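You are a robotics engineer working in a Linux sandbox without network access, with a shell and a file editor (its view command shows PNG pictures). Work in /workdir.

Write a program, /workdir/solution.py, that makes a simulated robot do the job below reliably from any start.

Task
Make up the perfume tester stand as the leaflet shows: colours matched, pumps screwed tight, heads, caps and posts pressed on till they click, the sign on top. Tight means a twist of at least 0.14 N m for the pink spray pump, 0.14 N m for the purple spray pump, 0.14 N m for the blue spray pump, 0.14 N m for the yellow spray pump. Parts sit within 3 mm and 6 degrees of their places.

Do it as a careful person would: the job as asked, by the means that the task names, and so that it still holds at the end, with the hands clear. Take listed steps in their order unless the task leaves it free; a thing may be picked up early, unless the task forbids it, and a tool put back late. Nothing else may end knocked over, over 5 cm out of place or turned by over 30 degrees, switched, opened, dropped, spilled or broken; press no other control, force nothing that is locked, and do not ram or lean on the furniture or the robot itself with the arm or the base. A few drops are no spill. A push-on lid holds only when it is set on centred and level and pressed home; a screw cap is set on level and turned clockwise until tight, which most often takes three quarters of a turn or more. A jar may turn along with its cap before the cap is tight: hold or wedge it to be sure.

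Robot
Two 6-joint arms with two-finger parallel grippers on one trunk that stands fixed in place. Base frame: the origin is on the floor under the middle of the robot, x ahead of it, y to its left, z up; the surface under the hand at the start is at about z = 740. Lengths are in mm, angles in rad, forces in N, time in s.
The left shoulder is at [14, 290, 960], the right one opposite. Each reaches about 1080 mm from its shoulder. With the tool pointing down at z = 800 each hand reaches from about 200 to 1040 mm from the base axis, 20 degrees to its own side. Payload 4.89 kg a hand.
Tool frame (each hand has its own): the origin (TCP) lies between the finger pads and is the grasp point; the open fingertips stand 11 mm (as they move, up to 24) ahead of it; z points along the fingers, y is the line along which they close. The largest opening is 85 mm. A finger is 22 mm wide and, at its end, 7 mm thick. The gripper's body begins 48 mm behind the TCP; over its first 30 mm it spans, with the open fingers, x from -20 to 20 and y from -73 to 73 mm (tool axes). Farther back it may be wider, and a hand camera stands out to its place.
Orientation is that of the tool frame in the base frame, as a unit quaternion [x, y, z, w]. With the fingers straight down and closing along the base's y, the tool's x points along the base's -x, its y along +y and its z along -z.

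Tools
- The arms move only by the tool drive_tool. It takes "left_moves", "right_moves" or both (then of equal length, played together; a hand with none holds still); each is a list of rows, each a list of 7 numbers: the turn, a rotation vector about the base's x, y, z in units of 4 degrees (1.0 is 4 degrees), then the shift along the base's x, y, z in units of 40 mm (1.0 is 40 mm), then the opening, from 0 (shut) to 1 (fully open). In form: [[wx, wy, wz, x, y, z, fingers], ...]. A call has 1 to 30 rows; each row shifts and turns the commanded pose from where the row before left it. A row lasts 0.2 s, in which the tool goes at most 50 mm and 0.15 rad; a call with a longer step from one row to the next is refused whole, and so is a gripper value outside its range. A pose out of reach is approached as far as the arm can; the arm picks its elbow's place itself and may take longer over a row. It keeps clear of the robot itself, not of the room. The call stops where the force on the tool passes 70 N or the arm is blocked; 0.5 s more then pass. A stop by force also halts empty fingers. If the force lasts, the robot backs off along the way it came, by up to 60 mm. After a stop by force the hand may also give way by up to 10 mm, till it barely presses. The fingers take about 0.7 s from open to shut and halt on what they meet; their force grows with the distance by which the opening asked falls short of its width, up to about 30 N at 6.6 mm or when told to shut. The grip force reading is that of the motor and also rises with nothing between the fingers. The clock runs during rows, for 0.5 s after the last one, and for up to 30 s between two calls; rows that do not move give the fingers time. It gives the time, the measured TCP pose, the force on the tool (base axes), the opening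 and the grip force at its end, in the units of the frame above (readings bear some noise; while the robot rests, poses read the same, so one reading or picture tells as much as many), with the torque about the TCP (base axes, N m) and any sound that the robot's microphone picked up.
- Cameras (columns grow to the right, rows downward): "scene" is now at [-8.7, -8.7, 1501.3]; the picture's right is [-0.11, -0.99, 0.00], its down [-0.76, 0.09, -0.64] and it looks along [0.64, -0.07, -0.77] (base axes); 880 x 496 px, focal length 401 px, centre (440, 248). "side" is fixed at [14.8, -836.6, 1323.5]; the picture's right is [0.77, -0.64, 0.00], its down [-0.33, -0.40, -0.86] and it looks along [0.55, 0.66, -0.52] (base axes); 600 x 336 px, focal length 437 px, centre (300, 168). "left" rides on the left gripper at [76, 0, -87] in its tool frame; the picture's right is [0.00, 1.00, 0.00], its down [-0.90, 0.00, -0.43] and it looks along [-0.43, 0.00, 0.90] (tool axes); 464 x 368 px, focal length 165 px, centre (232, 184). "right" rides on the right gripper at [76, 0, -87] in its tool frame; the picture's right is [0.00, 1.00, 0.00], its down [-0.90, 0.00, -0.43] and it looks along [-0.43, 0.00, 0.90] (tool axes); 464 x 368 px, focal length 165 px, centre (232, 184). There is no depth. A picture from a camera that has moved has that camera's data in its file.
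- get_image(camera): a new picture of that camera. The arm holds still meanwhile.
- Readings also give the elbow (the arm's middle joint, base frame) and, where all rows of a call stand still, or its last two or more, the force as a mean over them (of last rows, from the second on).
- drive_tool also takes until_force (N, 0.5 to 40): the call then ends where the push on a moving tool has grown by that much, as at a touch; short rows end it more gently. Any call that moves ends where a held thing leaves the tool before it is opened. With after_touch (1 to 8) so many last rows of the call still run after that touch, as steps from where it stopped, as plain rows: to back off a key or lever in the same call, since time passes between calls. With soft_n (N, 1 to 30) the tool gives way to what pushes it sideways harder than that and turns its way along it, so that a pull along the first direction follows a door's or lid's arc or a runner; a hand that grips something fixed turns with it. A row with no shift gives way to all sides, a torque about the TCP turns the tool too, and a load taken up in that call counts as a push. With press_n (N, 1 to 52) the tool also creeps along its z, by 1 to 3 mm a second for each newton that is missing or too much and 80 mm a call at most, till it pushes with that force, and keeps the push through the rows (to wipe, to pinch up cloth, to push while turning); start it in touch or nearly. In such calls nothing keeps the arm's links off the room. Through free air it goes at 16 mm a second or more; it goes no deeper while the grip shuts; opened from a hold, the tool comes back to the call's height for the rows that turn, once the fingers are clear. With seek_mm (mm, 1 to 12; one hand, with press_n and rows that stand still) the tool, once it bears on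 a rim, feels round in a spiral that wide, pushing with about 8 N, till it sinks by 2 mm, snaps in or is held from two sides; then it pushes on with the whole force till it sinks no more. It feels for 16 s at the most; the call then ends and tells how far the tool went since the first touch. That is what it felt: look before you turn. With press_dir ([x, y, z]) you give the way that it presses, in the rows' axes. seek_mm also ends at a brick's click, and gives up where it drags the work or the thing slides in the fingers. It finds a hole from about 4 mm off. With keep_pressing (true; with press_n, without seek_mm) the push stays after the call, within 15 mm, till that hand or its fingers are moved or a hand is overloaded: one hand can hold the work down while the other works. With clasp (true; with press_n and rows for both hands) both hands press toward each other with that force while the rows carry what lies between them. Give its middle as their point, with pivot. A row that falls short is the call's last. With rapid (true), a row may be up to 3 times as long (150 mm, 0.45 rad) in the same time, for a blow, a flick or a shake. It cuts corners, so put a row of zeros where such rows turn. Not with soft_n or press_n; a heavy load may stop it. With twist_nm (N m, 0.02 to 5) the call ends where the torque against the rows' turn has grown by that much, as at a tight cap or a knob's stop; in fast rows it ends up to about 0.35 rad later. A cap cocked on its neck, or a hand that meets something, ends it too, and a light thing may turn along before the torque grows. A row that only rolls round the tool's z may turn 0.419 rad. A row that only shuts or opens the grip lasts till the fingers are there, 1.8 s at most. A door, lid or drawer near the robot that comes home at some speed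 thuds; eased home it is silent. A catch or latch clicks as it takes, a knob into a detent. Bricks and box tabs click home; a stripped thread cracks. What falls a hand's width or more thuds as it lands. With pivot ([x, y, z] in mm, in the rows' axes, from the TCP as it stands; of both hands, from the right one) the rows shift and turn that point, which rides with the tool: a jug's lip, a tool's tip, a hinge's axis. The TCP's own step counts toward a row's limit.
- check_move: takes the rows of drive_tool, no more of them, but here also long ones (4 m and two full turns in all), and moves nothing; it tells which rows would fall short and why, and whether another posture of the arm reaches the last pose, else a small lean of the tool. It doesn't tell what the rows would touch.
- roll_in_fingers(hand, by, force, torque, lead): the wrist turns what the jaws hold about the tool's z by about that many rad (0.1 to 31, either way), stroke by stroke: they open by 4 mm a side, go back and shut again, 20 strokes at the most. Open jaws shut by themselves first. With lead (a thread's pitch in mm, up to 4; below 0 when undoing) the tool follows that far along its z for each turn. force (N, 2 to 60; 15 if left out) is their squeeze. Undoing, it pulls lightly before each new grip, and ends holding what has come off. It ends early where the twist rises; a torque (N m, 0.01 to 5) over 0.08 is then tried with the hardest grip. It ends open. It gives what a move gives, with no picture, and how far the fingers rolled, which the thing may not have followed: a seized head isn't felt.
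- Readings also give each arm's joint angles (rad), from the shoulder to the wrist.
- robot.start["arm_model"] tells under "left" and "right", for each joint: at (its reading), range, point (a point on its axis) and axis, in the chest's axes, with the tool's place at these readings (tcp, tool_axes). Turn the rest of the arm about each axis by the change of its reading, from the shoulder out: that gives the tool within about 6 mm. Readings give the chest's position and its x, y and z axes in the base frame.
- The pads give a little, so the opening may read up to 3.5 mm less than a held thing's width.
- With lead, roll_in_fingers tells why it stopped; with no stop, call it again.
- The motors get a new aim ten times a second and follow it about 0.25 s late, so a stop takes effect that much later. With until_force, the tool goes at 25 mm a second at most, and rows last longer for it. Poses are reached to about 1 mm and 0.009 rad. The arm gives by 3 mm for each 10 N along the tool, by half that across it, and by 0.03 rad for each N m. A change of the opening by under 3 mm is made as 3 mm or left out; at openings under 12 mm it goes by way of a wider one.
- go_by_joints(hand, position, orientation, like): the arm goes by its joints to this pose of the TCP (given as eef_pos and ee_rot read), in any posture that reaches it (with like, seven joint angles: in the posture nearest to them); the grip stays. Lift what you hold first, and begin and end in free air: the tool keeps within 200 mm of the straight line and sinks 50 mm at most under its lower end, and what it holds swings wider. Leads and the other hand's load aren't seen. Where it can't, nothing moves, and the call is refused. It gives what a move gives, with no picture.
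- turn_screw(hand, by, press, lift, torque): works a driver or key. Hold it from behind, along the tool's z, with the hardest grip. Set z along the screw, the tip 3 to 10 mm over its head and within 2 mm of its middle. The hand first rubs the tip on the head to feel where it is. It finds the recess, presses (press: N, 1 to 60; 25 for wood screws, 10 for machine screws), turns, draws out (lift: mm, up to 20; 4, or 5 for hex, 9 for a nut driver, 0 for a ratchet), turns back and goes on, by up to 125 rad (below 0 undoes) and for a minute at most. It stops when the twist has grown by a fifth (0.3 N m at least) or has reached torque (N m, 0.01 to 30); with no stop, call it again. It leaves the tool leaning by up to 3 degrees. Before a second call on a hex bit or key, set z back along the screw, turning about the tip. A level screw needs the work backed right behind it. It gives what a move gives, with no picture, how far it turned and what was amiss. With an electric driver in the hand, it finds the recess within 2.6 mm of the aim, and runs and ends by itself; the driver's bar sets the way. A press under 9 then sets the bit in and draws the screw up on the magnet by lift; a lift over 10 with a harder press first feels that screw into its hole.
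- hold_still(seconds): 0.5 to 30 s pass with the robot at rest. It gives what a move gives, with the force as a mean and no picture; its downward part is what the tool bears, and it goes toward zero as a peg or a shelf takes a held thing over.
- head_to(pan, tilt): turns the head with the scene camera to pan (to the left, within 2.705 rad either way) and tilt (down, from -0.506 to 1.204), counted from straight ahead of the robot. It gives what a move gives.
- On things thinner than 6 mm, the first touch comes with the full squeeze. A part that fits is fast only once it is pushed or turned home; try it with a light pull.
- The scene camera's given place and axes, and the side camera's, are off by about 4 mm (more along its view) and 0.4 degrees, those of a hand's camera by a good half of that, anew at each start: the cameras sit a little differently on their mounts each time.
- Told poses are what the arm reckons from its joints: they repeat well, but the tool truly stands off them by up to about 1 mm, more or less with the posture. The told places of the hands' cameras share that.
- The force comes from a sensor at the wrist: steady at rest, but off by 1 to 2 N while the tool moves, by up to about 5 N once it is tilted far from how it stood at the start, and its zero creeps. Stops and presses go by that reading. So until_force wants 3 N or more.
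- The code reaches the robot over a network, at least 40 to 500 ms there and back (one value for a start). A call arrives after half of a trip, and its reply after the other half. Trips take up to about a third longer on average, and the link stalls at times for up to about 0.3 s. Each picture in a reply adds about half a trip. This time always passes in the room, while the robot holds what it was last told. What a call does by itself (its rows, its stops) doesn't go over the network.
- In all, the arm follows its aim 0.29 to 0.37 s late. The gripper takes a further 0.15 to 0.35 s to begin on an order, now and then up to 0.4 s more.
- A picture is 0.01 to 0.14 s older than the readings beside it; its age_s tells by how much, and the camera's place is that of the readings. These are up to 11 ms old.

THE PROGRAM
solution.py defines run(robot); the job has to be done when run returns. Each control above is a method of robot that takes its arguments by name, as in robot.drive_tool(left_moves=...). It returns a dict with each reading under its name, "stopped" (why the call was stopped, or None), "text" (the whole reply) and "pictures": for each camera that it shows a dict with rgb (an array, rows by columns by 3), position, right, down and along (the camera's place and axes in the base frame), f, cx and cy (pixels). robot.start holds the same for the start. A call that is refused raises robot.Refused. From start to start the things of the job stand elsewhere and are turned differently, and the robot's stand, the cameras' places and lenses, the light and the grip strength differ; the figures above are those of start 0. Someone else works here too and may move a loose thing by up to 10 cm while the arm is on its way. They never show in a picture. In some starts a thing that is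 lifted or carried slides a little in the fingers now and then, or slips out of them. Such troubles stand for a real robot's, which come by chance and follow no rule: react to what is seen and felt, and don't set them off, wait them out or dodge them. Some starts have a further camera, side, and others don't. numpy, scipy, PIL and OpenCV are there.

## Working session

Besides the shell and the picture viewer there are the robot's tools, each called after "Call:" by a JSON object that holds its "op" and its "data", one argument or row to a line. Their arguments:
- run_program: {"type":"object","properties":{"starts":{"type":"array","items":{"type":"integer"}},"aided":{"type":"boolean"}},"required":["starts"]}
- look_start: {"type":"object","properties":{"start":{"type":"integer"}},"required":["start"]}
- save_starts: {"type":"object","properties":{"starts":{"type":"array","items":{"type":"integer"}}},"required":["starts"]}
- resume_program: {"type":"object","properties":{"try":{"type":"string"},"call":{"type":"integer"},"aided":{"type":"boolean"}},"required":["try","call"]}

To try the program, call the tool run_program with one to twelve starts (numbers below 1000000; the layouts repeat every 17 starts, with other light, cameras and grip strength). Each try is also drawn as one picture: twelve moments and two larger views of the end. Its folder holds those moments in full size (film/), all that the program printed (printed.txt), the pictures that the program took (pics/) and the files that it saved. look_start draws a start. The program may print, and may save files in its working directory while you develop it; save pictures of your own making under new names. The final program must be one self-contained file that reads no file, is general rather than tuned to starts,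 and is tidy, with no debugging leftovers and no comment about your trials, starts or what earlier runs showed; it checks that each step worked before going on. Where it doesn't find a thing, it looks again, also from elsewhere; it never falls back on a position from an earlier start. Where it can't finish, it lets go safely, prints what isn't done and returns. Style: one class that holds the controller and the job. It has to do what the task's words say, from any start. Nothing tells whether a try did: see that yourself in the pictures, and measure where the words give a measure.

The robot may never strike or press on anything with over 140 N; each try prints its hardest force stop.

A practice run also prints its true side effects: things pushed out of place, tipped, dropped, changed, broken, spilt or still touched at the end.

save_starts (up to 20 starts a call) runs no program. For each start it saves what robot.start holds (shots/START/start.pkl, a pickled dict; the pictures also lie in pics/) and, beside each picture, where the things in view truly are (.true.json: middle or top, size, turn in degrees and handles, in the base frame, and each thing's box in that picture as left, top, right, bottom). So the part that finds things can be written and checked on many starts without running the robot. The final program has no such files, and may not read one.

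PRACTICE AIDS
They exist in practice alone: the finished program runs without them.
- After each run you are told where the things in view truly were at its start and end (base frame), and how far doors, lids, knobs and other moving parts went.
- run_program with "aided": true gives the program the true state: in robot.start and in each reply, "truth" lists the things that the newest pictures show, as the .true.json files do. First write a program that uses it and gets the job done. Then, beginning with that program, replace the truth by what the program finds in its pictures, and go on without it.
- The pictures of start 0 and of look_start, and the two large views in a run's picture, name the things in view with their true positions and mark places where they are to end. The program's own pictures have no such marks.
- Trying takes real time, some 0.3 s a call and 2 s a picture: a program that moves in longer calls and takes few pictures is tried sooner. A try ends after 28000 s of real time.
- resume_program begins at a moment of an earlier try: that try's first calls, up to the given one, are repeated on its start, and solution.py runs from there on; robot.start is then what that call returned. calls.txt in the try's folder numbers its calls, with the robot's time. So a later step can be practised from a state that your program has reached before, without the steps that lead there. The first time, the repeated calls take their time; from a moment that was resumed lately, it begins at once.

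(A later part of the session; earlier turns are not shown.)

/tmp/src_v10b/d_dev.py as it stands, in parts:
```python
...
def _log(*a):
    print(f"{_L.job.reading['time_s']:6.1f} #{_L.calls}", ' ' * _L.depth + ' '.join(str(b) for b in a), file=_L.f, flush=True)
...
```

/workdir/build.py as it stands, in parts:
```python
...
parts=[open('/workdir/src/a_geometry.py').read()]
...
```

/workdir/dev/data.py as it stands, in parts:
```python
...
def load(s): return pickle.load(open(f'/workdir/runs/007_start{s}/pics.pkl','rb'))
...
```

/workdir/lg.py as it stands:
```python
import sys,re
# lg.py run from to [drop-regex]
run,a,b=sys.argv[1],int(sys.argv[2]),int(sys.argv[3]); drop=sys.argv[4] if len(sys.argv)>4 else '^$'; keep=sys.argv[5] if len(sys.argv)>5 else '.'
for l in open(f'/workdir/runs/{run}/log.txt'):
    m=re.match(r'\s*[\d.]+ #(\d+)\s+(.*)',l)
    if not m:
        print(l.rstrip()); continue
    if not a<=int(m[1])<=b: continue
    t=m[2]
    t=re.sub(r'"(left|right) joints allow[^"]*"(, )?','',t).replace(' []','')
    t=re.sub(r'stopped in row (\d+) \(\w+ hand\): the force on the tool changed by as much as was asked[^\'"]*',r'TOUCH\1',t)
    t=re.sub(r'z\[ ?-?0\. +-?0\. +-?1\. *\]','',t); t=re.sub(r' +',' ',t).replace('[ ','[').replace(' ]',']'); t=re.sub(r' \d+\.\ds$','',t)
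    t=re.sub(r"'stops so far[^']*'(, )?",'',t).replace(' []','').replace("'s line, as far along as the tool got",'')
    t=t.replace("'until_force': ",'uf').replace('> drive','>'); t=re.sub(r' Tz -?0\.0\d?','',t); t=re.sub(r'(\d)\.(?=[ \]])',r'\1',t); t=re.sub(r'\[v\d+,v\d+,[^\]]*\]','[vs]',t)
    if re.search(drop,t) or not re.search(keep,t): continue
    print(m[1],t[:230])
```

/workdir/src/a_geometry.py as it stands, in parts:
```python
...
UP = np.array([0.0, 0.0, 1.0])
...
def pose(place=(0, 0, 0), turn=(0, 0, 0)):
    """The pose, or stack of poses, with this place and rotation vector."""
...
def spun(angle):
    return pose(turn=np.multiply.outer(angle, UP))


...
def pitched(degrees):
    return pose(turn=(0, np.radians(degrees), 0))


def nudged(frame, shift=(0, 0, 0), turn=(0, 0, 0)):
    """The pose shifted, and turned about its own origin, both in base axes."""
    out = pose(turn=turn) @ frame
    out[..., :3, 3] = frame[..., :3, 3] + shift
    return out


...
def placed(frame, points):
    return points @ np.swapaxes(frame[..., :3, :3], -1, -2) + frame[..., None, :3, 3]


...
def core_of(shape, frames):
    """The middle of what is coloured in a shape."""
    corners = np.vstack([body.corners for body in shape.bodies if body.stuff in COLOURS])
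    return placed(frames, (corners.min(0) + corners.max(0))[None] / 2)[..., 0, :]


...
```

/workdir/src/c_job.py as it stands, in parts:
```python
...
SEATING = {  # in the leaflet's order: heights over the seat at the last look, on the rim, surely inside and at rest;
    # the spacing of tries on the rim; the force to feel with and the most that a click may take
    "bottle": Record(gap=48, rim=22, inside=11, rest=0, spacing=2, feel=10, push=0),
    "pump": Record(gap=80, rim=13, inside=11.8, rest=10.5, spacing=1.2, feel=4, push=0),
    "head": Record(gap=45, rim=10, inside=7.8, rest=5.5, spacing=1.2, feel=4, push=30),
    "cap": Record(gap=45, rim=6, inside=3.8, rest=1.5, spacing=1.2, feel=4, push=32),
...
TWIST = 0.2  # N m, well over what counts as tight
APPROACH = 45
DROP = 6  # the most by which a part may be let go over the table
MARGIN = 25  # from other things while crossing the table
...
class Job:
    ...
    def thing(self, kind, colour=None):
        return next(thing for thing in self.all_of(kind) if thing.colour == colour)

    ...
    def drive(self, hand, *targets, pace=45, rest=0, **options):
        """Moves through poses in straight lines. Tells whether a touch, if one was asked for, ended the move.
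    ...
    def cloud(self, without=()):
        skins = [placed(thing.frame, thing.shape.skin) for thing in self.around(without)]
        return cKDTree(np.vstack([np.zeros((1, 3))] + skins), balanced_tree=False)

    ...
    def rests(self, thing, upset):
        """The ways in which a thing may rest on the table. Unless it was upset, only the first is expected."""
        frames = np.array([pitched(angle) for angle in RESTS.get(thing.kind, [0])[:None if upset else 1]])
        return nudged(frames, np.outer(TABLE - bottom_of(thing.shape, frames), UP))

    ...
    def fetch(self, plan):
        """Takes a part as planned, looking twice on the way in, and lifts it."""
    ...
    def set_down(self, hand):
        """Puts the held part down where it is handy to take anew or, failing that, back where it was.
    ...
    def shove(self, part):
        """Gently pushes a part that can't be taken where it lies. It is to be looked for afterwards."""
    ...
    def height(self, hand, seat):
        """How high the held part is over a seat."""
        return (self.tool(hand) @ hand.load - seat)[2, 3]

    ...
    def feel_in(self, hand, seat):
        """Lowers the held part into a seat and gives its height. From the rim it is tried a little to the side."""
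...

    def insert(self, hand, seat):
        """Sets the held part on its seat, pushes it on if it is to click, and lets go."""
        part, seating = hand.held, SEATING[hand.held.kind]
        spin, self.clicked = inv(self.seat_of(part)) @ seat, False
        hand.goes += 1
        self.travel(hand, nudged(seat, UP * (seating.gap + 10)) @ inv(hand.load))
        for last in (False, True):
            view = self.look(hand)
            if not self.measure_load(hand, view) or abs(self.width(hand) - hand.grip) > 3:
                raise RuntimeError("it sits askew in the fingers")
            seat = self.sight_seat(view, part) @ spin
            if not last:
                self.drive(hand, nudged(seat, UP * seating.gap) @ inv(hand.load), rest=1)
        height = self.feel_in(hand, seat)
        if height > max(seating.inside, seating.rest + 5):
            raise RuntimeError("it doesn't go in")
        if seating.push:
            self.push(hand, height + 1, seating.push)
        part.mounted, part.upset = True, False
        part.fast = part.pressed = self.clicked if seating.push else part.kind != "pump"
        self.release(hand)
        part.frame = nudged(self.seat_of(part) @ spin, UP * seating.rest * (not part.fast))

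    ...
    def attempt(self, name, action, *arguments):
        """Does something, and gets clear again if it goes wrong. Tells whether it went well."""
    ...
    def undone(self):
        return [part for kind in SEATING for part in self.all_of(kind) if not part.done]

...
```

```bash
cd /workdir; python lg.py 028_start224 275 350 | cut -c1-200; echo; python lg.py 028_start231 185 215 | cut -c1-200
```

```text
275 > r 30 [836.0, -356.7, 849.5] F [-0.5, 0.5, 0.1] w 28.8 37.2
276 > r 30 [816.3, -75.8, 845.6] F [-0.3, 0.8, 0.2] w 28.8 36.9
277 > r 30 [658.6, 177.2, 820.7] F [-0.4, 0.5, 0.8] w 28.8 36.2
278 > r 12 [591.7, 219.1, 830.9] F [0.0, 0.5, 0.5] w 28.8 36.4
279 look 73
279 best_fit pink pump [v73] sup 0.77 col 0.83 d[-0.15 0.02 0] r[-0.02 0 0.02]
280 > r 1 {uf4} [592.1, 219.3, 820.8] F [-0.6, 0.8, 0.6] w 28.8 36.7
281 > r 8 {uf4} [592.8, 219.3, 781.4] F [-0.4, 0.8, 0.9] w 28.8 36.7
282 > r 15 {uf4} [592.4, 219.4, 771.1] F [-0.4, 1.0, 1.1] w 28.8 36.6 ["TOUCH10"]
282 release right
283 > r 2 [592.4, 219.3, 771.1] F [-0.5, 0.8, 0.6] w 37.5 0.1
284 > r 5 [593.6, 227.8, 815.3] F [-0.3, 0.8, 0.0] w 37.5 0.0
284 advance pink pump plan(pink pump left cost=5.2 w=29.4 lean=-45 at=[594.64 228.46 766.92]z[-0.09 -0.66 -0.75]y81.8)
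284 fetch plan(pink pump left cost=5.2 w=29.4 lean=-45 at=[594.64 228.46 766.92]z[-0.09 -0.66 -0.75]y81.8)
284 park right
285 > r 25 [329.2, -599.0, 1079.2] F [-0.2, 0.5, 0.0] w 37.5 0.1
286 > l 14 [603.5, 294.0, 843.1] F [1.3, -2.5, 0.2] Tz -0.12 w 37.5 0.0
287 look 74
287 best_fit pink pump [v74] sup 0.65 col 0.79 d[2.48 -0.28 -0] r[-0 -0 -0.11]
287 sight pink pump left -> True
288 > l 3 {uf5} [605.6, 287.4, 834.4] F [2.2, -2.7, -0.7] Tz -0.21 w 37.5 0.1
289 > l 13 {uf5} [599.5, 247.4, 790.3] F [1.7, -2.4, -0.6] Tz -0.17 w 37.5 0.1
290 look 75
290 best_fit pink pump [v75] sup 0.76 col 0.83 d[0.14 0.31 -0] r[-0 0 0.16]
290 sight pink pump left -> True
291 > l 2 {uf5} [599.6, 245.1, 786.1] F [1.5, -2.5, 0.0] Tz -0.15 w 37.5 0.1
292 > l 6 {uf5} [597.9, 231.7, 771.1] F [2.1, -2.3, -0.4] Tz -0.21 w 37.5 0.0
293 > l 4 {uf5} [597.3, 228.4, 767.7] F [1.2, -2.0, 0.3] Tz -0.1 w 37.5 0.1
294 > l 2 [597.3, 228.5, 767.7] F [1.2, -2.0, 0.5] Tz -0.12 w 28.0 37.2
295 look 76
295 best_fit pink pump [v76] sup 0.72 col 0.80 d[0.09 0.3 0.04] r[-0.02 -0 0.07]
296 > l 3 [596.7, 228.5, 797.7] F [1.3, -2.4, -0.8] Tz -0.15 w 28.0 36.9
296 insert left [637.47 20.71 820]y-74.7
297 > l 30 [637.3, 39.7, 941.7] F [1.8, -1.9, -0.3] w 28.0 36.6
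298 > l 3 [634.8, 31.3, 938.1] F [1.7, -1.9, -0.6] w 28.0 36.8
299 look 77
299 best_fit pink pump [v77] sup 0.60 col 0.61 d[-0.44 -0.13 0.38] r[-0 0.11 -0]
299 best_fit the stand [v77] sup 0.82 col 0.61 d[-0.53 0.72 -0] r[-0 -0 -0.07]
299 below pink bottle sup 0.78
299 sight_seat pink pump [0.79 -0.36 0]
300 > l 2 [634.9, 32.5, 928.1] F [1.9, -1.8, 0.4] Tz -0.1 w 28.0 36.8
301 look 78
301 best_fit pink pump [v78] sup 0.63 col 0.56 d[-0.19 -0.03 0.11] r[-0.01 0.09 -0]
301 best_fit the stand [v78] sup 0.81 col 0.62 d[-0.33 -0.1 -0] r[0 -0 -0.04]
301 below pink bottle sup 0.78
301 sight_seat pink pump [0.8 -0.44 0]
302 > l 3 {uf4} [636.0, 32.2, 923.9] F [1.7, -2.5, -0.1] w 28.0 36.3
303 > l 16 {uf4} [636.0, 32.0, 918.9] F [2.7, -2.2, 0.7] Tz -0.17 w 28.0 36.9 ["TOUCH3"]
303 lower left [637.66 20.99 820]y-74.8 -> 70.40
303 !! insert RuntimeError("it doesn't go in")
303 !! advance RuntimeError("it doesn't go in")
303 recover 
304 > l 3 [636.0, 32.0, 918.9] F [2.6, -2.4, 0.7] Tz -0.17 w 28.0 36.8
304 advance pink pump None
304 insert left [636.8 21.38 820]y-14.8
305 > l 14 [625.6, 24.8, 938.4] F [2.2, 0.2, 2.0] w 28.0 36.9
306 look 79
306 best_fit pink pump [v79] sup 0.67 col 0.22 d[0.04 0.1 -0.03] r[-0.02 0.01 -0]
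306 best_fit the stand [v79] sup 0.79 col 0.59 d[-0.2 -0.11 -0] r[-0 0 0.06]
306 below pink bottle sup 0.85
306 sight_seat pink pump [1 -0.51 0]
307 > l 2 [626.5, 23.4, 929.1] F [1.9, 0.0, 1.1] w 28.0 36.2
308 look 80
308 best_fit pink pump [v80] sup 0.70 col 0.24 d[0.03 0.05 0.09] r[-0.01 0.01 -0]
308 best_fit the stand [v80] sup 0.76 col 0.58 d[-0.08 0.13 -0] r[-0 0 -0]
308 below pink bottle sup 0.77
308 sight_seat pink pump [0.99 -0.44 0]
309 > l 2 {uf4} [626.4, 24.3, 924.5] F [2.6, -0.2, 1.5] w 28.0 36.8
310 > l 17 {uf4} [626.5, 24.4, 919.1] F [1.6, -0.1, 2.2] w 28.0 36.8 ["TOUCH4"]
310 lower left [637.46 21.18 820]y-14.8 -> 70.66
310 !! insert RuntimeError("it doesn't go in")
310 !! advance RuntimeError("it doesn't go in")
310 recover 
311 > l 3 [626.5, 24.4, 919.1] F [1.5, 0.1, 2.0] w 28.0 37.0
311 advance pink pump None
311 set_down left
312 > l 26 [626.9, 192.3, 828.4] F [0.2, 0.6, 2.3] w 28.0 36.5
313 look 81
313 best_fit pink pump [v81] sup 0.66 col 0.83 d[-0.21 -0.02 0.03] r[0 0.01 0.11]
314 > l 2 {uf4} [626.6, 192.2, 818.0] F [-1.0, 0.1, 2.4] Tz -0.12 w 28.0 37.0
315 > l 9 {uf4} [627.2, 192.0, 777.3] F [-0.1, 0.8, 3.1] w 28.0 36.6
316 > l 15 {uf4} [627.1, 192.1, 768.0] F [-0.8, 0.4, 2.2] w 28.0 37.0 ["TOUCH9"]
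316 release left
317 > l 2 [627.1, 192.1, 768.0] F [-0.6, 0.4, 1.9] w 36.7 0.0
318 > l 4 [640.2, 165.5, 802.4] F [-0.8, 0.0, 3.5] Tz -0.13 w 36.7 0.2
318 advance pink pump None
318 locate pink pump
319 > l 17 [676.6, 279.8, 959.9] F [1.3, 0.2, 1.4] w 85.1 0.0
320 look 82
321 > l 15 [549.5, 279.7, 959.9] F [1.5, -1.4, 1.3] w 85.1 0.1
322 look 83
323 > l 15 [549.2, 152.4, 960.2] F [1.4, 0.0, 1.7] w 85.1 0.0
324 look 84
325 > l 15 [676.1, 152.5, 960.3] F [1.5, -0.3, 1.6] w 85.1 0.1
326 look 85
326 spot_fallen pink pump [vs]
326 measure the stand [vs] [1.50,1.50,0,0,0,0.01] -> 0.72 d[0.52 -0.58 -0] r[-0 -0 0.08] [661.34 -84.11 740]y-89.7
326 best_fit pink pump [vs] sup 0.21 col -0.21 d[-0.26 -0.3 1.08] r[0 -0 -0]
326 search pink pump [vs] inf -> [[613.67 219.2 754.57]z[0.45 -0.89 0.06]y-63.4,0.84]
327 > l 30 [673.2, 268.2, 900.4] F [1.3, -0.1, 1.1] w 85.1 0.1
328 > l 8 [673.1, 292.5, 879.5] F [1.1, -0.7, 1.3] w 85.1 0.0
329 look 86
330 > l 15 [545.1, 292.6, 879.2] F [1.0, -0.5, 1.2] w 85.1 0.1
331 look 87
332 > l 15 [545.7, 165.2, 879.3] F [1.7, -1.1, 2.8] w 85.1 0.0
333 look 88
334 > l 15 [672.7, 164.9, 879.7] F [1.2, -0.8, 1.3] w 85.1 0.0
335 look 89
335 best_fit pink pump [vs] sup 0.79 col 0.85 d[-0.68 -0.1 0.03] r[3.11 1.61 1.67]
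335 examine pink pump -> True d[-0.68 -0.1 0.03] r[3.11 1.61 1.67] [612.99 219.1 754.59]z[0.47 -0.88 -0]y-61.7
335 advance pink pump plan(pink pump left cost=11.5 w=29.4 lean=-45 at=[626.73 193.58 767.32]z[-0.34 0.62 -0.71]y-61.7)
335 fetch plan(pink pump left cost=11.5 w=29.4 lean=-45 at=[626.73 193.58 767.32]z[-0.34 0.62 -0.71]y-61.7)
336 > l 30 [662.4, 130.1, 838.8] F [-0.6, -0.2, 2.8] Tz -0.11 w 37.5 0.0
337 > l 1 [662.4, 130.0, 838.8] F [-0.4, 0.3, 2.6] w 37.5 0.0
338 > l 2 [660.3, 131.5, 838.4] F [0.1, -0.2, 2.6] w 37.5 0.0
339 look 90
339 best_fit pink pump [v90] sup 0.68 col 0.78 d[1.06 -1.12 -0] r[0 0 0.23]
339 sight pink pump left -> True
340 > l 2 {uf5} [657.6, 136.6, 831.6] F [0.4, -0.5, 2.2] w 37.5 0.0
341 > l 13 {uf5} [637.4, 173.7, 788.9] F [0.2, 0.4, 2.3] w 37.5 0.2
342 look 91
342 best_fit pink pump [v91] sup 0.71 col 0.80 d[-0.05 0.19 -0] r[0 0 -0.25]
342 sight pink pump left -> True
343 > l 3 {uf5} [636.3, 176.7, 785.5] F [-0.5, -0.2, 2.5] w 37.5 0.1
344 > l 6 {uf5} [629.0, 189.3, 771.9] F [-1.1, -0.2, 2.2] Tz -0.14 w 37.5 0.0
345 > l 4 {uf5} [627.5, 193.0, 768.3] F [-0.8, -0.4, 2.3] Tz -0.15 w 37.5 0.0
346 > l 2 [627.5, 193.0, 767.2] F [-0.5, -0.1, 2.5] Tz -0.11 w 28.0 36.9
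347 look 92
347 best_fit pink pump [v92] sup 0.66 col 0.85 d[-0.46 0.47 0.01] r[0.01 0.01 0.03]
348 > l 3 [627.0, 192.9, 797.7] F [0.1, 0.9, 2.2] w 28.0 37.0
348 insert left [636.81 20.77 820]y-89.7
349 > l 24 [636.9, 32.8, 938.5] F [2.0, -2.8, 0.8] Tz -0.18 w 28.0 36.5
350 look 93
350 best_fit pink pump [v93] sup 0.67 col 0.46 d[0.01 -0.01 0.06] r[0.01 -0 -0]
350 best_fit the stand [v93] sup 0.87 col 0.68 d[0.12 0.34 -0] r[0 -0 -0.15]
350 below pink bottle sup 0.88
350 sight_seat pink pump [0.53 -0.39 0]

185 > r 3 {uf5} [470.7, -428.0, 848.0] F [2.1, 0.6, -0.1] Tz -0.16 w 37.2 0.0
186 > r 13 {uf5} [486.5, -453.1, 796.4] F [2.4, 0.3, -0.1] Tz -0.17 w 37.2 0.0
187 look 58
187 best_fit yellow pump [v58] sup 0.89 col 0.84 d[-0.08 -0.09 0] r[0 0 -0.26]
187 measure purple cap [v58] [2.50,2.50,0,0,0,0.05] -> 0.80 d[-0.21 0.1 -0] r[-0 0 0] [437.82 -488.16 740.15]y-8.1
187 sight yellow pump right -> True
188 > r 3 {uf5} [488.1, -455.5, 792.1] F [2.2, 0.3, -0.2] Tz -0.15 w 37.2 0.0
189 > r 6 {uf5} [492.7, -463.4, 774.3] F [2.0, 0.2, -0.2] Tz -0.13 w 37.2 0.1
190 > r 4 {uf5} [494.5, -466.0, 770.4] F [1.8, 0.4, 0.2] Tz -0.14 w 37.2 0.0
191 > r 2 [494.5, -466.0, 770.5] F [1.9, 0.6, 0.4] Tz -0.15 w 28.3 29.8
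192 look 59
192 best_fit yellow pump [v59] sup 0.74 col 0.86 d[-1.3 2.11 0.1] r[-0.01 -0 -0.06]
193 > r 3 [494.3, -466.3, 800.2] F [2.0, 0.2, -1.3] Tz -0.17 w 28.3 29.5
193 insert right [543.4 55.51 820]y9.5
194 > r 30 [432.5, -169.2, 827.2] F [2.2, 0.8, -0.6] Tz -0.19 w 28.3 30.0
195 > r 30 [518.8, 51.7, 938.1] F [1.0, 1.9, 0.9] Tz -0.19 w 28.3 30.0
196 > r 3 [527.5, 53.3, 933.6] F [0.9, 2.2, 1.0] Tz -0.23 w 28.3 29.8
197 look 60
197 best_fit yellow pump [v60] sup 0.71 col 0.62 d[0.05 0.11 -0.06] r[0.09 0 0]
197 best_fit the stand [v60] sup 0.89 col 0.25 d[0.8 -0.61 0] r[-0 -0 0.23]
197 below yellow bottle sup 0.84
197 sight_seat yellow pump [1.2 0.21 0]
198 > r 2 [529.7, 53.4, 923.1] F [0.8, 1.4, 0.6] Tz -0.11 w 28.3 29.9
199 look 61
199 best_fit yellow pump [v61] sup 0.70 col 0.52 d[0.05 0.01 0] r[0.05 0 0]
199 best_fit the stand [v61] sup 0.85 col 0.34 d[0.27 0.15 0] r[-0 -0 0.01]
199 below yellow bottle sup 0.78
199 sight_seat yellow pump [1.23 0.28 0]
200 > r 2 {uf4} [529.6, 53.3, 919.1] F [1.2, 1.6, 0.8] Tz -0.14 w 28.3 29.9
201 > r 17 {uf4} [529.4, 53.3, 912.3] F [1.2, 1.7, 1.5] Tz -0.15 w 28.3 29.9 ["TOUCH4"]
201 lower right [545.29 55.46 820]y9.8 -> 69.25
201 !! insert RuntimeError("it doesn't go in")
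201 !! advance RuntimeError("it doesn't go in")
201 recover 
202 > r 3 [529.4, 53.3, 912.3] F [1.5, 1.8, 0.8] Tz -0.16 w 28.3 30.0
202 advance yellow pump None
202 insert right [544.06 55.19 820]y9.8
203 > r 6 [528.4, 53.3, 933.0] F [1.0, 1.8, 0.8] Tz -0.18 w 28.3 29.7
204 look 62
204 best_fit yellow pump [v62] sup 0.73 col 0.52 d[0.07 0 -0.04] r[0.04 -0 0]
204 best_fit the stand [v62] sup 0.84 col 0.28 d[-0.34 0.15 -0] r[-0 -0 0.03]
204 below yellow bottle sup 0.72
204 sight_seat yellow pump [0.89 0.14 0]
205 > r 2 [528.5, 53.1, 923.5] F [0.9, 1.7, 1.1] Tz -0.16 w 28.3 29.8
206 look 63
206 best_fit yellow pump [v63] sup 0.72 col 0.49 d[0.05 -0.01 0.05] r[0.02 0 0]
206 best_fit the stand [v63] sup 0.84 col 0.34 d[0.05 -0.29 0] r[-0 -0 -0.01]
206 below yellow bottle sup 0.72
206 sight_seat yellow pump [0.85 0.28 0]
207 > r 2 {uf4} [528.4, 53.2, 919.0] F [1.1, 2.5, 1.0] Tz -0.25 w 28.3 29.9
208 > r 17 {uf4} [528.3, 53.2, 858.9] F [0.0, 2.0, 1.3] Tz -0.13 w 28.3 30.1
209 > r 9 {uf4} [528.2, 52.9, 852.8] F [0.8, 2.0, 1.8] Tz -0.16 w 28.3 30.2 ["TOUCH9"]
209 lower right [544.59 55.33 820]y9.8 -> 9.85
209 release right
210 > r 2 [528.1, 52.9, 852.8] F [1.1, 1.5, 1.2] Tz -0.14 w 37.2 0.1
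211 > r 4 [490.2, 46.3, 874.9] F [1.7, 2.1, 0.7] Tz -0.21 w 37.2 0.0
211 screw yellow pump
211 from_above yellow pump 10 42
212 > r 21 [544.0, 55.3, 907.9] F [0.7, 0.3, 0.3] w 42.1 0.0
213 look 64
213 best_fit the stand [v64] sup 0.93 col 0.65 d[-0.72 0.71 0] r[-0 0 -0.24]
213 below yellow bottle sup 0.75
213 sight_seat yellow pump [0.63 -0.31 -0]
213 best_fit yellow pump [v64] sup 0.71 col 0.07 d[-0.21 0.75 6.62] r[-0 -0 -0]
213 inspect yellow pump True h 6.62
214 > r 3 [544.1, 55.4, 889.8] F [0.9, -0.1, 0.9] w 42.1 0.1
215 > r 11 {uf6} [544.4, 55.5, 852.7] F [0.5, 0.0, 0.5] w 42.1 0.0
```

```bash
cd /workdir; cat runs/02[678]_*/printed.txt | sed -E 's/^(pink|purple|blue|yellow|the) //; s/in row [0-9]+ \((left|right) hand\)//' | sort | uniq -c | sort -rn; grep -h -B1 "!! insert RuntimeError(\"it doesn't go in" runs/02[678]_*/log.txt | grep lower | cut -c1-120
```

```text
     34 The stand is made up.
     15 pump: it doesn't go in
     12 pump: it isn't found
      9 pump: it has moved
      9 cap: stopped : the held thing left the tool; the commanded pose is now the measured one
      6 cap: it is the other way round
      6 bottle: stopped : the held thing left the tool; the commanded pose is now the measured one
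      4 head: it sits askew in the fingers
      4 cap: it doesn't go in
      3 pump: stopped : the held thing left the tool; the commanded pose is now the measured one
      3 pump: it isn't fast yet
      2 pump: something is in the way
      2 post: stopped : the held thing left the tool; the commanded pose is now the measured one
      2 head: it has moved
      2 bottle: it sits askew in the fingers
      1 head: stopped : the held thing left the tool; the commanded pose is now the measured one
      1 cap: it has moved
      1 Not done: pink pump, pink head, purple head, blue head, yellow head, pink cap, purple cap, blue cap, yellow cap, the post, the post, the sign
      1 Not done: blue pump, pink head, purple head, blue head, yellow head, pink cap, purple cap, blue cap, yellow cap, the post, the post, the sign
1701.2 #572   lower right [412.8  -73.28 838.7 ]z[0. 0. 1.]y164.8 -> 26.07  0.1s
1712.5 #579   lower right [412.69 -73.78 838.7 ]z[0. 0. 1.]y164.7 -> 26.23  0.1s
1432.9 #514   lower right [596.98 -61.53 838.7 ]z[0. 0. 1.]y0.3 -> 26.74  0.1s
1443.1 #521   lower right [596.55 -60.96 838.7 ]z[ 0. -0.  1.]y0.3 -> 26.28  0.1s
 574.5 #197   lower right [ 444.34 -148.22  820.  ]z[ 0. -0.  1.]y-10.8 -> 19.83  0.1s
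 589.5 #204   lower right [ 444.05 -148.07  820.  ]z[ 0. -0.  1.]y-10.8 -> 20.05  0.1s
 850.5 #268   lower right [ 443.98 -148.02  820.  ]z[ 0. -0.  1.]y-10.8 -> 19.82  0.1s
 865.4 #275   lower right [ 444.18 -148.01  820.  ]z[ 0. -0.  1.]y-10.8 -> 19.93  0.1s
 935.6 #302   lower right [ 444.04 -147.97  820.  ]z[ 0. -0.  1.]y-10.7 -> 19.75  0.1s
 950.7 #309   lower right [ 444.04 -147.94  820.  ]z[ 0. -0.  1.]y-10.7 -> 19.81  0.1s
1211.3 #375   lower right [ 444.41 -147.57  820.  ]z[ 0. -0.  1.]y-10.8 -> 20.05  0.1s
1225.8 #382   lower right [ 444.21 -147.75  820.  ]z[ 0. -0.  1.]y-10.8 -> 20.38  0.1s
1325.3 #409   lower right [ 444.88 -147.39  820.  ]z[ 0. -0.  1.]y154.2 -> 19.10  0.1s
1341.4 #416   lower right [ 444.52 -147.5   820.  ]z[ 0. -0.  1.]y79.3 -> 19.32  0.1s
 958.2 #303   lower left [637.66  20.99 820.  ]z[-0.  0.  1.]y-74.8 -> 70.40  0.1s
 968.8 #310   lower left [637.46  21.18 820.  ]z[-0.  0.  1.]y-14.8 -> 70.66  0.1s
 553.4 #201   lower right [545.29  55.46 820.  ]z[-0.  0.  1.]y9.8 -> 69.25  0.1s
 966.8 #302   lower right [ 525.1  -153.64  820.  ]z[-0.  0.  1.]y-5.4 -> 69.81  0.1s
 976.4 #309   lower right [ 525.07 -154.12  820.  ]z[-0.  0.  1.]y-5.4 -> 69.51  0.1s
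```

```bash
cd /workdir; python lg.py 028_start231 165 192 '^> ' | cut -c1-200; echo; python lg.py 028_start231 262 345 '^> |^look|stand|below' | cut -c1-200; echo;  python lg.py 028_start224 258 276 '^> |^look|stand|below' | cut -c1-200
```

```text
174 release right
176 look 54
176 best_fit the stand [v54] sup 0.86 col 0.72 d[-0.09 -0.02 0] r[-0 -0 -0.04]
176 below purple bottle sup 0.98
176 sight_seat purple pump [0.44 -0.11 0]
176 best_fit purple pump [v54] sup 0.65 col -0.00 d[-0.44 0.08 0.57] r[-0 -0 -0]
176 inspect purple pump True h 0.57
176 advance yellow pump plan(yellow pump right cost=6.6 w=29.4 lean=-60 at=[548.61 -551.49 767.58]z[0.38 -0.32 -0.87]y140.1)
176 fetch plan(yellow pump right cost=6.6 w=29.4 lean=-60 at=[548.61 -551.49 767.58]z[0.38 -0.32 -0.87]y140.1)
178 look 55
178 best_fit yellow pump [v55] sup 0.87 col 0.79 d[-0.62 2.01 -0] r[-0 -0 0.25]
178 sight yellow pump right -> True
181 look 56
181 best_fit yellow pump [v56] sup 0.00 col -0.86 d[0.03 -0.02 -0] r[-0 -0 -0.04]
181 search yellow pump [v56] 130 -> [[507.01 -486.64 754.59]z[-0.54 0.84 0]y123.0,0.76]
181 measure purple cap [v56] [2.50,2.50,0,0,0,0.05] -> 0.00 d[0 0 0] r[0 0 0] [438.12 -487.36 740.15]y-8.1
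181 sight yellow pump right -> False
181 !! fetch RuntimeError('it has moved')
181 !! advance RuntimeError('it has moved')
181 recover 
181 release right
182 advance yellow pump plan(yellow pump right cost=10.8 w=29.4 lean=-60 at=[493.09 -465.22 770.18]z[0.27 -0.42 -0.87]y123.0)
182 fetch plan(yellow pump right cost=10.8 w=29.4 lean=-60 at=[493.09 -465.22 770.18]z[0.27 -0.42 -0.87]y123.0)
184 look 57
184 best_fit yellow pump [v57] sup 0.87 col 0.79 d[1.04 -0.87 -0] r[-0 -0 -1.1]
184 measure purple cap [v57] [2.50,2.50,0,0,0,0.05] -> 0.94 d[-0.09 -0.9 -0] r[-0 0 -0] [438.03 -488.26 740.15]y-8.1
184 sight yellow pump right -> True
187 look 58
187 best_fit yellow pump [v58] sup 0.89 col 0.84 d[-0.08 -0.09 0] r[0 0 -0.26]
187 measure purple cap [v58] [2.50,2.50,0,0,0,0.05] -> 0.80 d[-0.21 0.1 -0] r[-0 0 0] [437.82 -488.16 740.15]y-8.1
187 sight yellow pump right -> True
192 look 59
192 best_fit yellow pump [v59] sup 0.74 col 0.86 d[-1.3 2.11 0.1] r[-0.01 -0 -0.06]

262 release left
264 sight_seat blue pump [0.27 -0.19 0]
264 best_fit blue pump [v72] sup 0.76 col -0.07 d[-0.17 0.13 -0.94] r[-0 -0 -0]
264 inspect blue pump True h -0.94
264 advance pink pump plan(pink pump right RELAY cost=7.1 w=29.4 lean=-105 at=[571.53 -310.29 769.08]z[0.14 -0.22 -0.97]y-57.5)
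264 fetch plan(pink pump right RELAY cost=7.1 w=29.4 lean=-105 at=[571.53 -310.29 769.08]z[0.14 -0.22 -0.97]y-57.5)
264 park left
267 best_fit pink pump [v73] sup 0.88 col 0.78 d[0.31 1.64 0] r[-0 -0 -1.62]
267 sight pink pump right -> True
270 best_fit pink pump [v74] sup 0.87 col 0.83 d[0.34 -0.62 0] r[-0 -0 -0.14]
270 sight pink pump right -> True
275 best_fit pink pump [v75] sup 0.85 col 0.85 d[-0 -0.26 0.13] r[0.02 0.01 0.02]
276 set_down right
279 best_fit pink pump [v76] sup 0.88 col 0.73 d[0.01 0.06 0.12] r[0.02 0.01 0.05]
282 release right
284 advance pink pump plan(pink pump right cost=5.5 w=29.4 lean=-60 at=[675.78 -71.85 769.11]z[0.29 -0.34 -0.89]y130.8)
284 fetch plan(pink pump right cost=5.5 w=29.4 lean=-60 at=[675.78 -71.85 769.11]z[0.29 -0.34 -0.89]y130.8)
286 best_fit pink pump [v77] sup 0.85 col 0.79 d[0.55 -1.84 -0] r[-0 -0 0.03]
286 sight pink pump right -> True
289 best_fit pink pump [v78] sup 0.82 col 0.84 d[0.12 -0 -0] r[-0 -0 0.05]
289 sight pink pump right -> True
294 best_fit pink pump [v79] sup 0.72 col 0.87 d[-1.28 1.8 0.06] r[-0.02 -0.02 0.1]
295 insert right [522.5 -153.25 820]y-5.7
298 best_fit pink pump [v80] sup 0.71 col 0.06 d[-0.02 0.02 -0.07] r[-0.1 0.01 -0]
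298 sight_seat pink pump [1.41 -0.4 0]
300 best_fit pink pump [v81] sup 0.68 col 0.09 d[-0.02 0.04 -0.02] r[-0.04 0.01 -0]
300 sight_seat pink pump [1.45 -0.47 0]
302 lower right [525.1 -153.64 820]y-5.4 -> 69.81
302 !! insert RuntimeError("it doesn't go in")
302 !! advance RuntimeError("it doesn't go in")
302 recover 
303 advance pink pump None
303 insert right [523.68 -153.2 820]y-5.4
305 best_fit pink pump [v82] sup 0.69 col 0.06 d[-0.02 -0.01 -0.02] r[-0.06 0.01 -0]
305 sight_seat pink pump [1.3 -0.64 0]
307 best_fit pink pump [v83] sup 0.74 col 0.09 d[-0.03 0.01 0.01] r[-0.04 0.01 -0]
307 sight_seat pink pump [1.39 -0.35 0]
309 lower right [525.07 -154.12 820]y-5.4 -> 69.51
309 !! insert RuntimeError("it doesn't go in")
309 !! advance RuntimeError("it doesn't go in")
309 recover 
310 advance pink pump None
310 set_down right
313 best_fit pink pump [v84] sup 0.67 col 0.88 d[-0.14 0.12 0.05] r[0 0 0.04]
316 release right
318 advance pink pump None
318 locate pink pump
326 spot_fallen pink pump [vs]
326 best_fit pink pump [vs] sup 0.24 col -0.15 d[-0.33 0.21 -0.32] r[-0 -0 0]
326 search pink pump [vs] inf -> [[520.62 -313.39 754.57]z[-0.51 -0.86 0.06]y-121.0,0.82]
336 best_fit pink pump [vs] sup 0.75 col 0.81 d[0.43 -0.38 0] r[-0 0 2.58]
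336 examine pink pump -> True d[0.43 -0.38 0] r[-0 0 2.58] [521.05 -313.77 754.57]z[-0.48 -0.88 0.06]y-118.4
336 advance pink pump plan(pink pump right cost=12.9 w=29.4 lean=-45 at=[507.64 -338.52 769.04]z[0.32 0.58 -0.75]y-118.4)
336 fetch plan(pink pump right cost=12.9 w=29.4 lean=-45 at=[507.64 -338.52 769.04]z[0.32 0.58 -0.75]y-118.4)
339 best_fit pink pump [v93] sup 0.74 col 0.78 d[-0.17 0.24 -0] r[0 -0 -0.38]
339 sight pink pump right -> True
342 best_fit pink pump [v94] sup 0.77 col 0.84 d[-0.14 -0.11 0] r[-0 0 0.42]
342 sight pink pump right -> True

260 release left
262 sight_seat blue pump [-0.32 -0.13 0]
262 best_fit blue pump [v69] sup 0.56 col 0.12 d[0.04 -0.08 -0.07] r[-0 -0 0]
262 inspect blue pump True h -0.07
262 advance pink pump plan(pink pump right RELAY cost=5.6 w=29.4 lean=-75 at=[799.01 -613.26 769.08]z[-0.08 0.25 -0.97]y-71.5)
262 fetch plan(pink pump right RELAY cost=5.6 w=29.4 lean=-75 at=[799.01 -613.26 769.08]z[-0.08 0.25 -0.97]y-71.5)
262 park left
265 best_fit pink pump [v70] sup 0.90 col 0.82 d[0.42 3.11 0] r[-0 -0 1.87]
265 sight pink pump right -> True
268 best_fit pink pump [v71] sup 0.80 col 0.86 d[-0.1 0.11 -0] r[0 0 0.13]
268 sight pink pump right -> True
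273 best_fit pink pump [v72] sup 0.73 col 0.87 d[-0.1 -0.66 0.07] r[0.02 0.01 0.17]
274 set_down right
```

```bash
cd /workdir; export OMP_NUM_THREADS=1; python - <<'E'
import glob,pickle,collections,os,re
C=collections.Counter()
for run in sorted(glob.glob('runs/*')):
    fs=sorted(glob.glob(run+'/v/*.pkl'))
    if not fs: continue
    try: d=pickle.load(open(fs[min(5,len(fs)-1)],'rb'))
    except Exception: continue
    if not d.get('truth'): continue
    seq=collections.defaultdict(list)
    for f in fs:
        d=pickle.load(open(f,'rb'))
        for t in d.get('truth') or []:
            if 'pump' in t['name'] and t['centre'][2]<762:
                k=(round(t['centre'][0]/4),round(t['centre'][1]/4),t['tilt'])
                if not seq[t['name']] or seq[t['name']][-1][0]!=k: seq[t['name']].append((k,t['centre'][2]))
    for n,s in seq.items():
        if len(s)>1: print(run[5:],n.split()[0],[(k[2],z) for k,z in s][:9])
E
```

```text
010_start1 blue [(90, 755.0), (90, 755.0)]
010_start10 pink [(90, 755.0), (85, 752.0), (86, 753.0), (85, 752.0), (86, 753.0), (85, 752.0), (86, 753.0), (85, 752.0)]
010_start10 blue [(90, 755.0), (90, 754.0)]
010_start10 yellow [(90, 755.0), (90, 754.0)]
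010_start11 purple [(90, 755.0), (85, 752.0), (86, 753.0)]
010_start11 blue [(90, 755.0), (85, 752.0), (86, 753.0), (85, 752.0), (86, 753.0)]
010_start12 purple [(90, 755.0), (85, 752.0), (86, 753.0), (85, 752.0), (87, 753.0)]
010_start12 blue [(90, 755.0), (90, 755.0)]
010_start3 pink [(90, 755.0), (85, 752.0), (86, 753.0)]
010_start4 pink [(90, 755.0), (90, 755.0)]
010_start4 purple [(90, 755.0), (90, 754.0), (90, 754.0), (90, 754.0), (90, 754.0)]
010_start4 blue [(90, 755.0), (85, 752.0), (86, 753.0)]
010_start6 purple [(90, 755.0), (85, 752.0), (87, 753.0)]
010_start6 blue [(90, 755.0), (85, 752.0), (86, 753.0)]
010_start6 yellow [(90, 755.0), (90, 755.0)]
010_start7 pink [(90, 755.0), (85, 752.0), (86, 753.0), (85, 752.0), (86, 753.0)]
010_start7 blue [(90, 755.0), (90, 755.0), (90, 754.0)]
010_start9 pink [(90, 755.0), (85, 752.0), (86, 753.0), (85, 752.0), (86, 753.0), (85, 752.0)]
014_start15 yellow [(90, 755.0), (85, 752.0), (87, 753.0), (85, 752.0), (86, 753.0), (85, 752.0), (87, 753.0), (85, 752.0), (87, 753.0)]
014_start2 purple [(90, 755.0), (85, 752.0), (86, 753.0), (85, 752.0), (86, 753.0), (85, 752.0), (86, 753.0), (85, 752.0), (87, 753.0)]
014_start2 blue [(90, 754.0), (90, 754.0), (90, 754.0), (85, 752.0), (90, 754.0), (85, 752.0), (86, 753.0), (85, 752.0), (87, 753.0)]
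014_start2 yellow [(90, 755.0), (85, 752.0), (89, 754.0), (85, 752.0), (88, 753.0), (90, 754.0), (91, 755.0), (90, 754.0), (85, 752.0)]
014_start8 pink [(90, 755.0), (90, 755.0)]
014_start8 purple [(90, 755.0), (85, 752.0), (87, 753.0), (85, 752.0), (86, 753.0)]
014_start9 purple [(90, 755.0), (85, 752.0), (86, 753.0), (85, 752.0), (86, 753.0), (85, 752.0), (87, 753.0), (85, 752.0), (86, 753.0)]
015_start13 blue [(90, 755.0), (90, 754.0), (90, 755.0)]
015_start13 yellow [(90, 755.0), (85, 752.0), (86, 753.0)]
015_start18 blue [(90, 755.0), (90, 755.0)]
015_start19 purple [(90, 755.0), (90, 754.0)]
015_start19 blue [(90, 754.0), (85, 752.0), (86, 753.0), (85, 752.0), (86, 753.0)]
015_start19 yellow [(90, 755.0), (85, 752.0), (86, 753.0)]
015_start20 pink [(90, 755.0), (85, 752.0), (86, 753.0)]
015_start20 blue [(90, 755.0), (85, 752.0), (86, 753.0)]
015_start22 blue [(90, 755.0), (85, 752.0), (86, 753.0), (85, 752.0), (86, 753.0)]
015_start23 purple [(90, 755.0), (85, 752.0), (86, 753.0)]
015_start23 yellow [(90, 755.0), (90, 755.0)]
015_start24 blue [(90, 755.0), (90, 754.0)]
015_start24 yellow [(90, 755.0), (90, 755.0), (85, 752.0), (87, 753.0)]
015_start26 purple [(90, 755.0), (90, 754.0), (90, 754.0)]
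015_start31 purple [(90, 755.0), (90, 755.0)]
015_start31 blue [(90, 755.0), (90, 755.0)]
015_start33 pink [(90, 755.0), (90, 754.0)]
015_start33 yellow [(90, 755.0), (85, 752.0), (86, 753.0)]
017_start25 pink [(90, 755.0), (90, 755.0)]
017_start25 purple [(90, 755.0), (90, 754.0)]
017_start27 pink [(90, 755.0), (85, 752.0), (86, 753.0)]
017_start28 pink [(90, 755.0), (90, 754.0)]
017_start28 purple [(90, 755.0), (90, 754.0)]
017_start28 blue [(90, 755.0), (85, 752.0), (86, 753.0)]
017_start30 blue [(90, 755.0), (90, 754.0), (90, 755.0)]
017_start32 pink [(90, 755.0), (85, 752.0), (86, 753.0)]
017_start32 blue [(90, 755.0), (90, 755.0)]
017_start32 yellow [(90, 755.0), (90, 754.0)]
017_start36 pink [(90, 754.0), (85, 752.0), (86, 753.0)]
017_start36 purple [(90, 755.0), (85, 752.0), (86, 753.0)]
017_start36 blue [(90, 754.0), (90, 754.0), (90, 754.0)]
017_start36 yellow [(90, 755.0), (85, 752.0), (86, 753.0)]
017_start37 pink [(90, 755.0), (90, 754.0)]
017_start37 blue [(90, 755.0), (90, 754.0)]
017_start40 purple [(90, 755.0), (85, 752.0), (86, 753.0)]
017_start40 yellow [(90, 755.0), (90, 755.0)]
017_start43 blue [(90, 755.0), (90, 754.0)]
017_start50 pink [(90, 755.0), (85, 752.0), (86, 753.0)]
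017_start50 purple [(90, 755.0), (85, 752.0), (86, 753.0)]
020_start124 pink [(90, 755.0), (85, 752.0), (86, 753.0)]
020_start124 purple [(90, 755.0), (85, 752.0), (86, 753.0), (85, 752.0), (86, 753.0)]
020_start124 blue [(90, 755.0), (90, 755.0)]
020_start124 yellow [(90, 755.0), (90, 754.0), (85, 752.0), (86, 753.0)]
020_start127 pink [(90, 755.0), (85, 752.0), (86, 753.0), (90, 60.0)]
020_start127 purple [(90, 755.0), (85, 752.0), (86, 753.0)]
020_start127 blue [(90, 755.0), (85, 752.0), (86, 753.0)]
020_start127 yellow [(90, 755.0), (85, 752.0), (86, 753.0)]
020_start130 pink [(90, 755.0), (85, 752.0), (87, 753.0), (85, 752.0), (86, 753.0)]
020_start130 purple [(90, 755.0), (85, 752.0), (87, 753.0)]
020_start130 blue [(90, 755.0), (85, 752.0), (86, 753.0)]
020_start130 yellow [(90, 755.0), (85, 752.0), (86, 753.0)]
020_start167 pink [(90, 755.0), (90, 754.0), (88, 754.0), (85, 752.0), (90, 754.0)]
020_start167 purple [(90, 755.0), (86, 753.0), (85, 752.0), (86, 753.0)]
020_start167 blue [(90, 755.0), (85, 752.0), (87, 753.0)]
020_start167 yellow [(90, 755.0), (85, 752.0), (86, 753.0)]
021_start173 pink [(90, 755.0), (85, 752.0), (86, 753.0)]
021_start173 blue [(90, 755.0), (85, 752.0), (86, 753.0)]
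021_start176 purple [(90, 755.0), (85, 752.0), (86, 753.0)]
022_start182 purple [(90, 755.0), (85, 752.0)]
023_start183 blue [(90, 755.0), (85, 752.0), (87, 753.0)]
023_start185 pink [(90, 755.0), (90, 754.0), (91, 755.0)]
023_start185 purple [(90, 755.0), (90, 755.0)]
023_start185 yellow [(90, 755.0), (85, 752.0), (86, 753.0)]
023_start186 pink [(90, 755.0), (90, 755.0), (85, 752.0), (86, 753.0)]
023_start186 purple [(90, 755.0), (90, 754.0)]
024_start194 purple [(90, 755.0), (85, 752.0)]
```

```bash
cd /workdir; export OMP_NUM_THREADS=1 OPENBLAS_NUM_THREADS=1; python - <<'E'
p='src/c_job.py'; s=open(p).read()
s=s.replace('''    def insert(self, hand, seat):
''','''    def thread_in(self, hand, seat):
        """Feels the held part in and gives its height. A pump whose tube meets the bottle may lean in the fingers."""
        load, core = hand.load, pose(core_of(hand.held.shape, hand.load))
        for lean in (0, 3, -3):
            hand.load = core @ pitched(lean) @ inv(core) @ load
            if (height := self.feel_in(hand, seat)) < TUBE:
                return height
            self.drive(hand, nudged(hand.aim, UP * (SEATING["pump"].gap - height)), pace=10)
        hand.load = load
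        return height

    def insert(self, hand, seat):
''')
s=s.replace('''        height = self.feel_in(hand, seat)
        if height > max(''','''        height = self.thread_in(hand, seat)
        if height > max(''')
s=s.replace('''APPROACH = 45
''','''TUBE = 52  # under this height over its seat, a pump's tube is in the bottle
APPROACH = 45
''')
open(p,'w').write(s)
E
cat build.py; cat dev/flip.py; cat dev/skip.py; cat dev/inject.py
```

```text
import sys
parts=[open('/workdir/src/a_geometry.py').read()]
for f in ('b_sight','c_job'): parts.append(open(f'/workdir/src/{f}.py').read().split('\n',1)[1])
if 'final' not in sys.argv:
    parts.append(open('/workdir/src/d_dev.py').read())
    for a in sys.argv[1:]: parts.append(open(a).read())
open('/workdir/solution.py','w').write('\n\n'.join(parts))
KINDS = ('head', 'cap')
_gb0, _ex0 = Job.get_bearings, Job.examine
def _gb(self, shift):
    _gb0(self, shift)
    for t in self.undone():
        if t.kind in ('post', 'sign'): t.done = True
def _ex(self, part):
    r = _ex0(self, part)
    if r and part.kind in KINDS and abs(part.frame[2, 2]) < .5 and _rng.random() < .5:
        part.frame = part.frame @ pose(2 * part.shape.middle[0]) @ DOWN; _note(part.name, 'guess reversed')
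    return r
Job.get_bearings, Job.examine = _gb, _ex
KINDS = ('post', 'sign')
_gb0 = Job.get_bearings
def _gb(self, shift):
    _gb0(self, shift)
    for t in self.undone():
        if t.kind not in KINDS: t.done = True
Job.get_bearings = _gb
_rng = np.random.default_rng()
_cross0, _drive3, _locate0 = Job.cross, Job.drive, Job.locate
KINDS = ('head', 'cap', 'post', 'sign'); TRIES = 16
_D = open('drops.txt', 'w')
def _note(*a):
    _log('DROP', *a); print(*a, file=_D, flush=True)
def _cross(self, hand, target):
    global CARRY
    CARRY = int(15 if not hand.held or hand.held.kind in ('sign', 'post') or getattr(hand.held, 'dropped', 0) else _rng.choice([15, 26]))
    return _cross0(self, hand, target)
def _drive4(self, hand, *T, **k):
    part = hand.held
    if not (part and len(T) > 3 and not getattr(part, 'dropped', 0) and part.kind in KINDS):
        return _drive3(self, hand, *T, **k)
    part.dropped = 1; _flush(self)
    P, F = [hand.aim] + list(T), [hand.aim]
    for A, B in zip(P, P[1:]):
        d, w = step_between(A, B); n = int(np.ceil(max(norm(d) / k['pace'], norm(w) / .14, 1e-3))); F += [nudged(A, d * u, w * u) for u in np.arange(1, n + 1) / n]
    at = int(_rng.integers(1, len(F) - 1)); F = F[:at + 4]; rows = []; wide = min(1, (self.width(hand) + 14) / 85)
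    for i, (A, B) in enumerate(zip(F, F[1:])):
        d, w = step_between(A, B); rows.append(np.r_[np.degrees(w) / 4, d / 40, wide * (i >= at)].tolist())
    while rows:
        n = len(rows) % 30 or 30
        self.reading = self.robot.drive_tool(**{hand.name + '_moves': rows[:n]}); rows = rows[n:]
    G = F[min(at + 1, len(F) - 1)] @ hand.load; part.fell = placed(G, part.shape.middle)[0]
    part.note = f"{part.name} pace {k['pace']} at {at} {part.fell.round()} low {bottom_of(part.shape, G) - TABLE:.0f} inland {self.inland(part.fell):.0f} up {G[2,2]:.2f}"
    hand.aim = self.tool(hand); self.put(part, hand.aim @ hand.load); self.lose(part); hand.held = None; hand.opening = round(wide * 85)
    raise RuntimeError('let go on purpose')
def _locate(self, thing):
    note = thing.__dict__.pop('note', None)
    try: _locate0(self, thing)
    except RuntimeError as e:
        _note(note or thing.name, 'NOT FOUND', e); thing.misses = getattr(thing, 'misses', 0) + 1
        if "isn't found" in str(e):
            order = list(SEATING)
            for t in self.undone():
                if t is thing or (t.colour and t.colour == thing.colour) or (thing.kind == 'post' and t.kind == 'sign'): t.done = True
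            self.gone = getattr(self, 'gone', []) + [thing]
        raise
    if note:
        m = placed(thing.frame, thing.shape.middle)[0]
        _note(note, '->', m.round(), 'moved', round(norm((m - thing.fell)[:2])), 'z', thing.frame[:3, 2].round(2), 'mounted' * thing.mounted)
        P = placed(thing.frame, thing.shape.skin); S = placed(self.stand.frame, self.stand.shape.skin); d, i = cKDTree(S[:, :2]).query(P[:, :2]); k = d.argmin()
        if thing.kind != 'sign' and not thing.mounted and 10 < d[k] < 130 and _rng.random() < .6:
            shift = np.r_[S[i[k], :2] - P[k, :2], 0]; Q = P[::20] + shift * np.linspace(0, 1, 12)[:, None, None]
            if self.cloud([thing, self.stand]).query(Q)[0].min() > 8:
                self.ways_out = lambda part: [shift]; _note(thing.name, 'to the wall', shift.round())
                try: self.shove(thing)
                finally: del self.ways_out
_holder0 = Job.holder
Job.holder = lambda self, part: _holder0(self, part) or any(part is t for t in getattr(self, 'gone', []))
Job.cross, Job.drive, Job.locate = _cross, _drive4, _locate
```

```bash
cd /workdir; export OMP_NUM_THREADS=1 OPENBLAS_NUM_THREADS=1; cat > dev/lean.py <<'E'
_rng = np.random.default_rng()
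_gb0, _fetch0, _choose0 = Job.get_bearings, Job.fetch, Job.choose
def _gb(self, shift):
    _gb0(self, shift)
    for t in self.undone():
        if t.kind in ('head', 'cap', 'post', 'sign'): t.done = True
    self.walled = False
def _fetch(self, plan):
    _fetch0(self, plan); hand = plan.hand
    if plan.part.kind == 'pump' and plan.direct:
        lean = _rng.choice([-5, -4.5, -4, 4, 4.5, 5]); core = pose(core_of(hand.held.shape, hand.load))
        hand.load = core @ pitched(lean) @ inv(core) @ hand.load; print(plan.part.name, 'lean', lean); _log('LEAN', lean)
def _wall(self, parts):
    L = self.thing('leaflet').frame
    frames = np.array([L @ pose((-42, y, 0)) @ spun(s * np.pi / 2) @ self.rests(parts[0], True)[1] for y in range(-170, 171, 20) for s in (1, -1)])
    frames[:, 2, 3] = self.rests(parts[0], True)[1][2, 3]
    frames = frames[self.cloud([self.thing('leaflet')]).query(placed(frames, parts[0].shape.skin[::10]))[0].min(1) > 25]
    if not len(frames): return print('no place at the leaflet')
    self.spare_places = lambda part: frames
    try:
        plan = self.plan([(p, p.frame) for p in parts], False)
        if not plan: return print('no plan to the leaflet')
        self.fetch(plan); self.set_down(plan.hand)
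    finally: del self.spare_places
    self.ways_out = lambda part: [L[:3, 0] * 27]
    try: self.shove(plan.part); print(plan.part.name, 'to the leaflet')
    finally: del self.ways_out
def _choose(self, parts):
    if parts[0].kind == 'pump' and not self.walled:
        self.walled = True; self.attempt('wall', _wall, self, parts)
    return _choose0(self, parts)
Job.get_bearings, Job.fetch, Job.choose = _gb, _fetch, _choose
E
python build.py dev/lean.py
```

```text
(no output)
```

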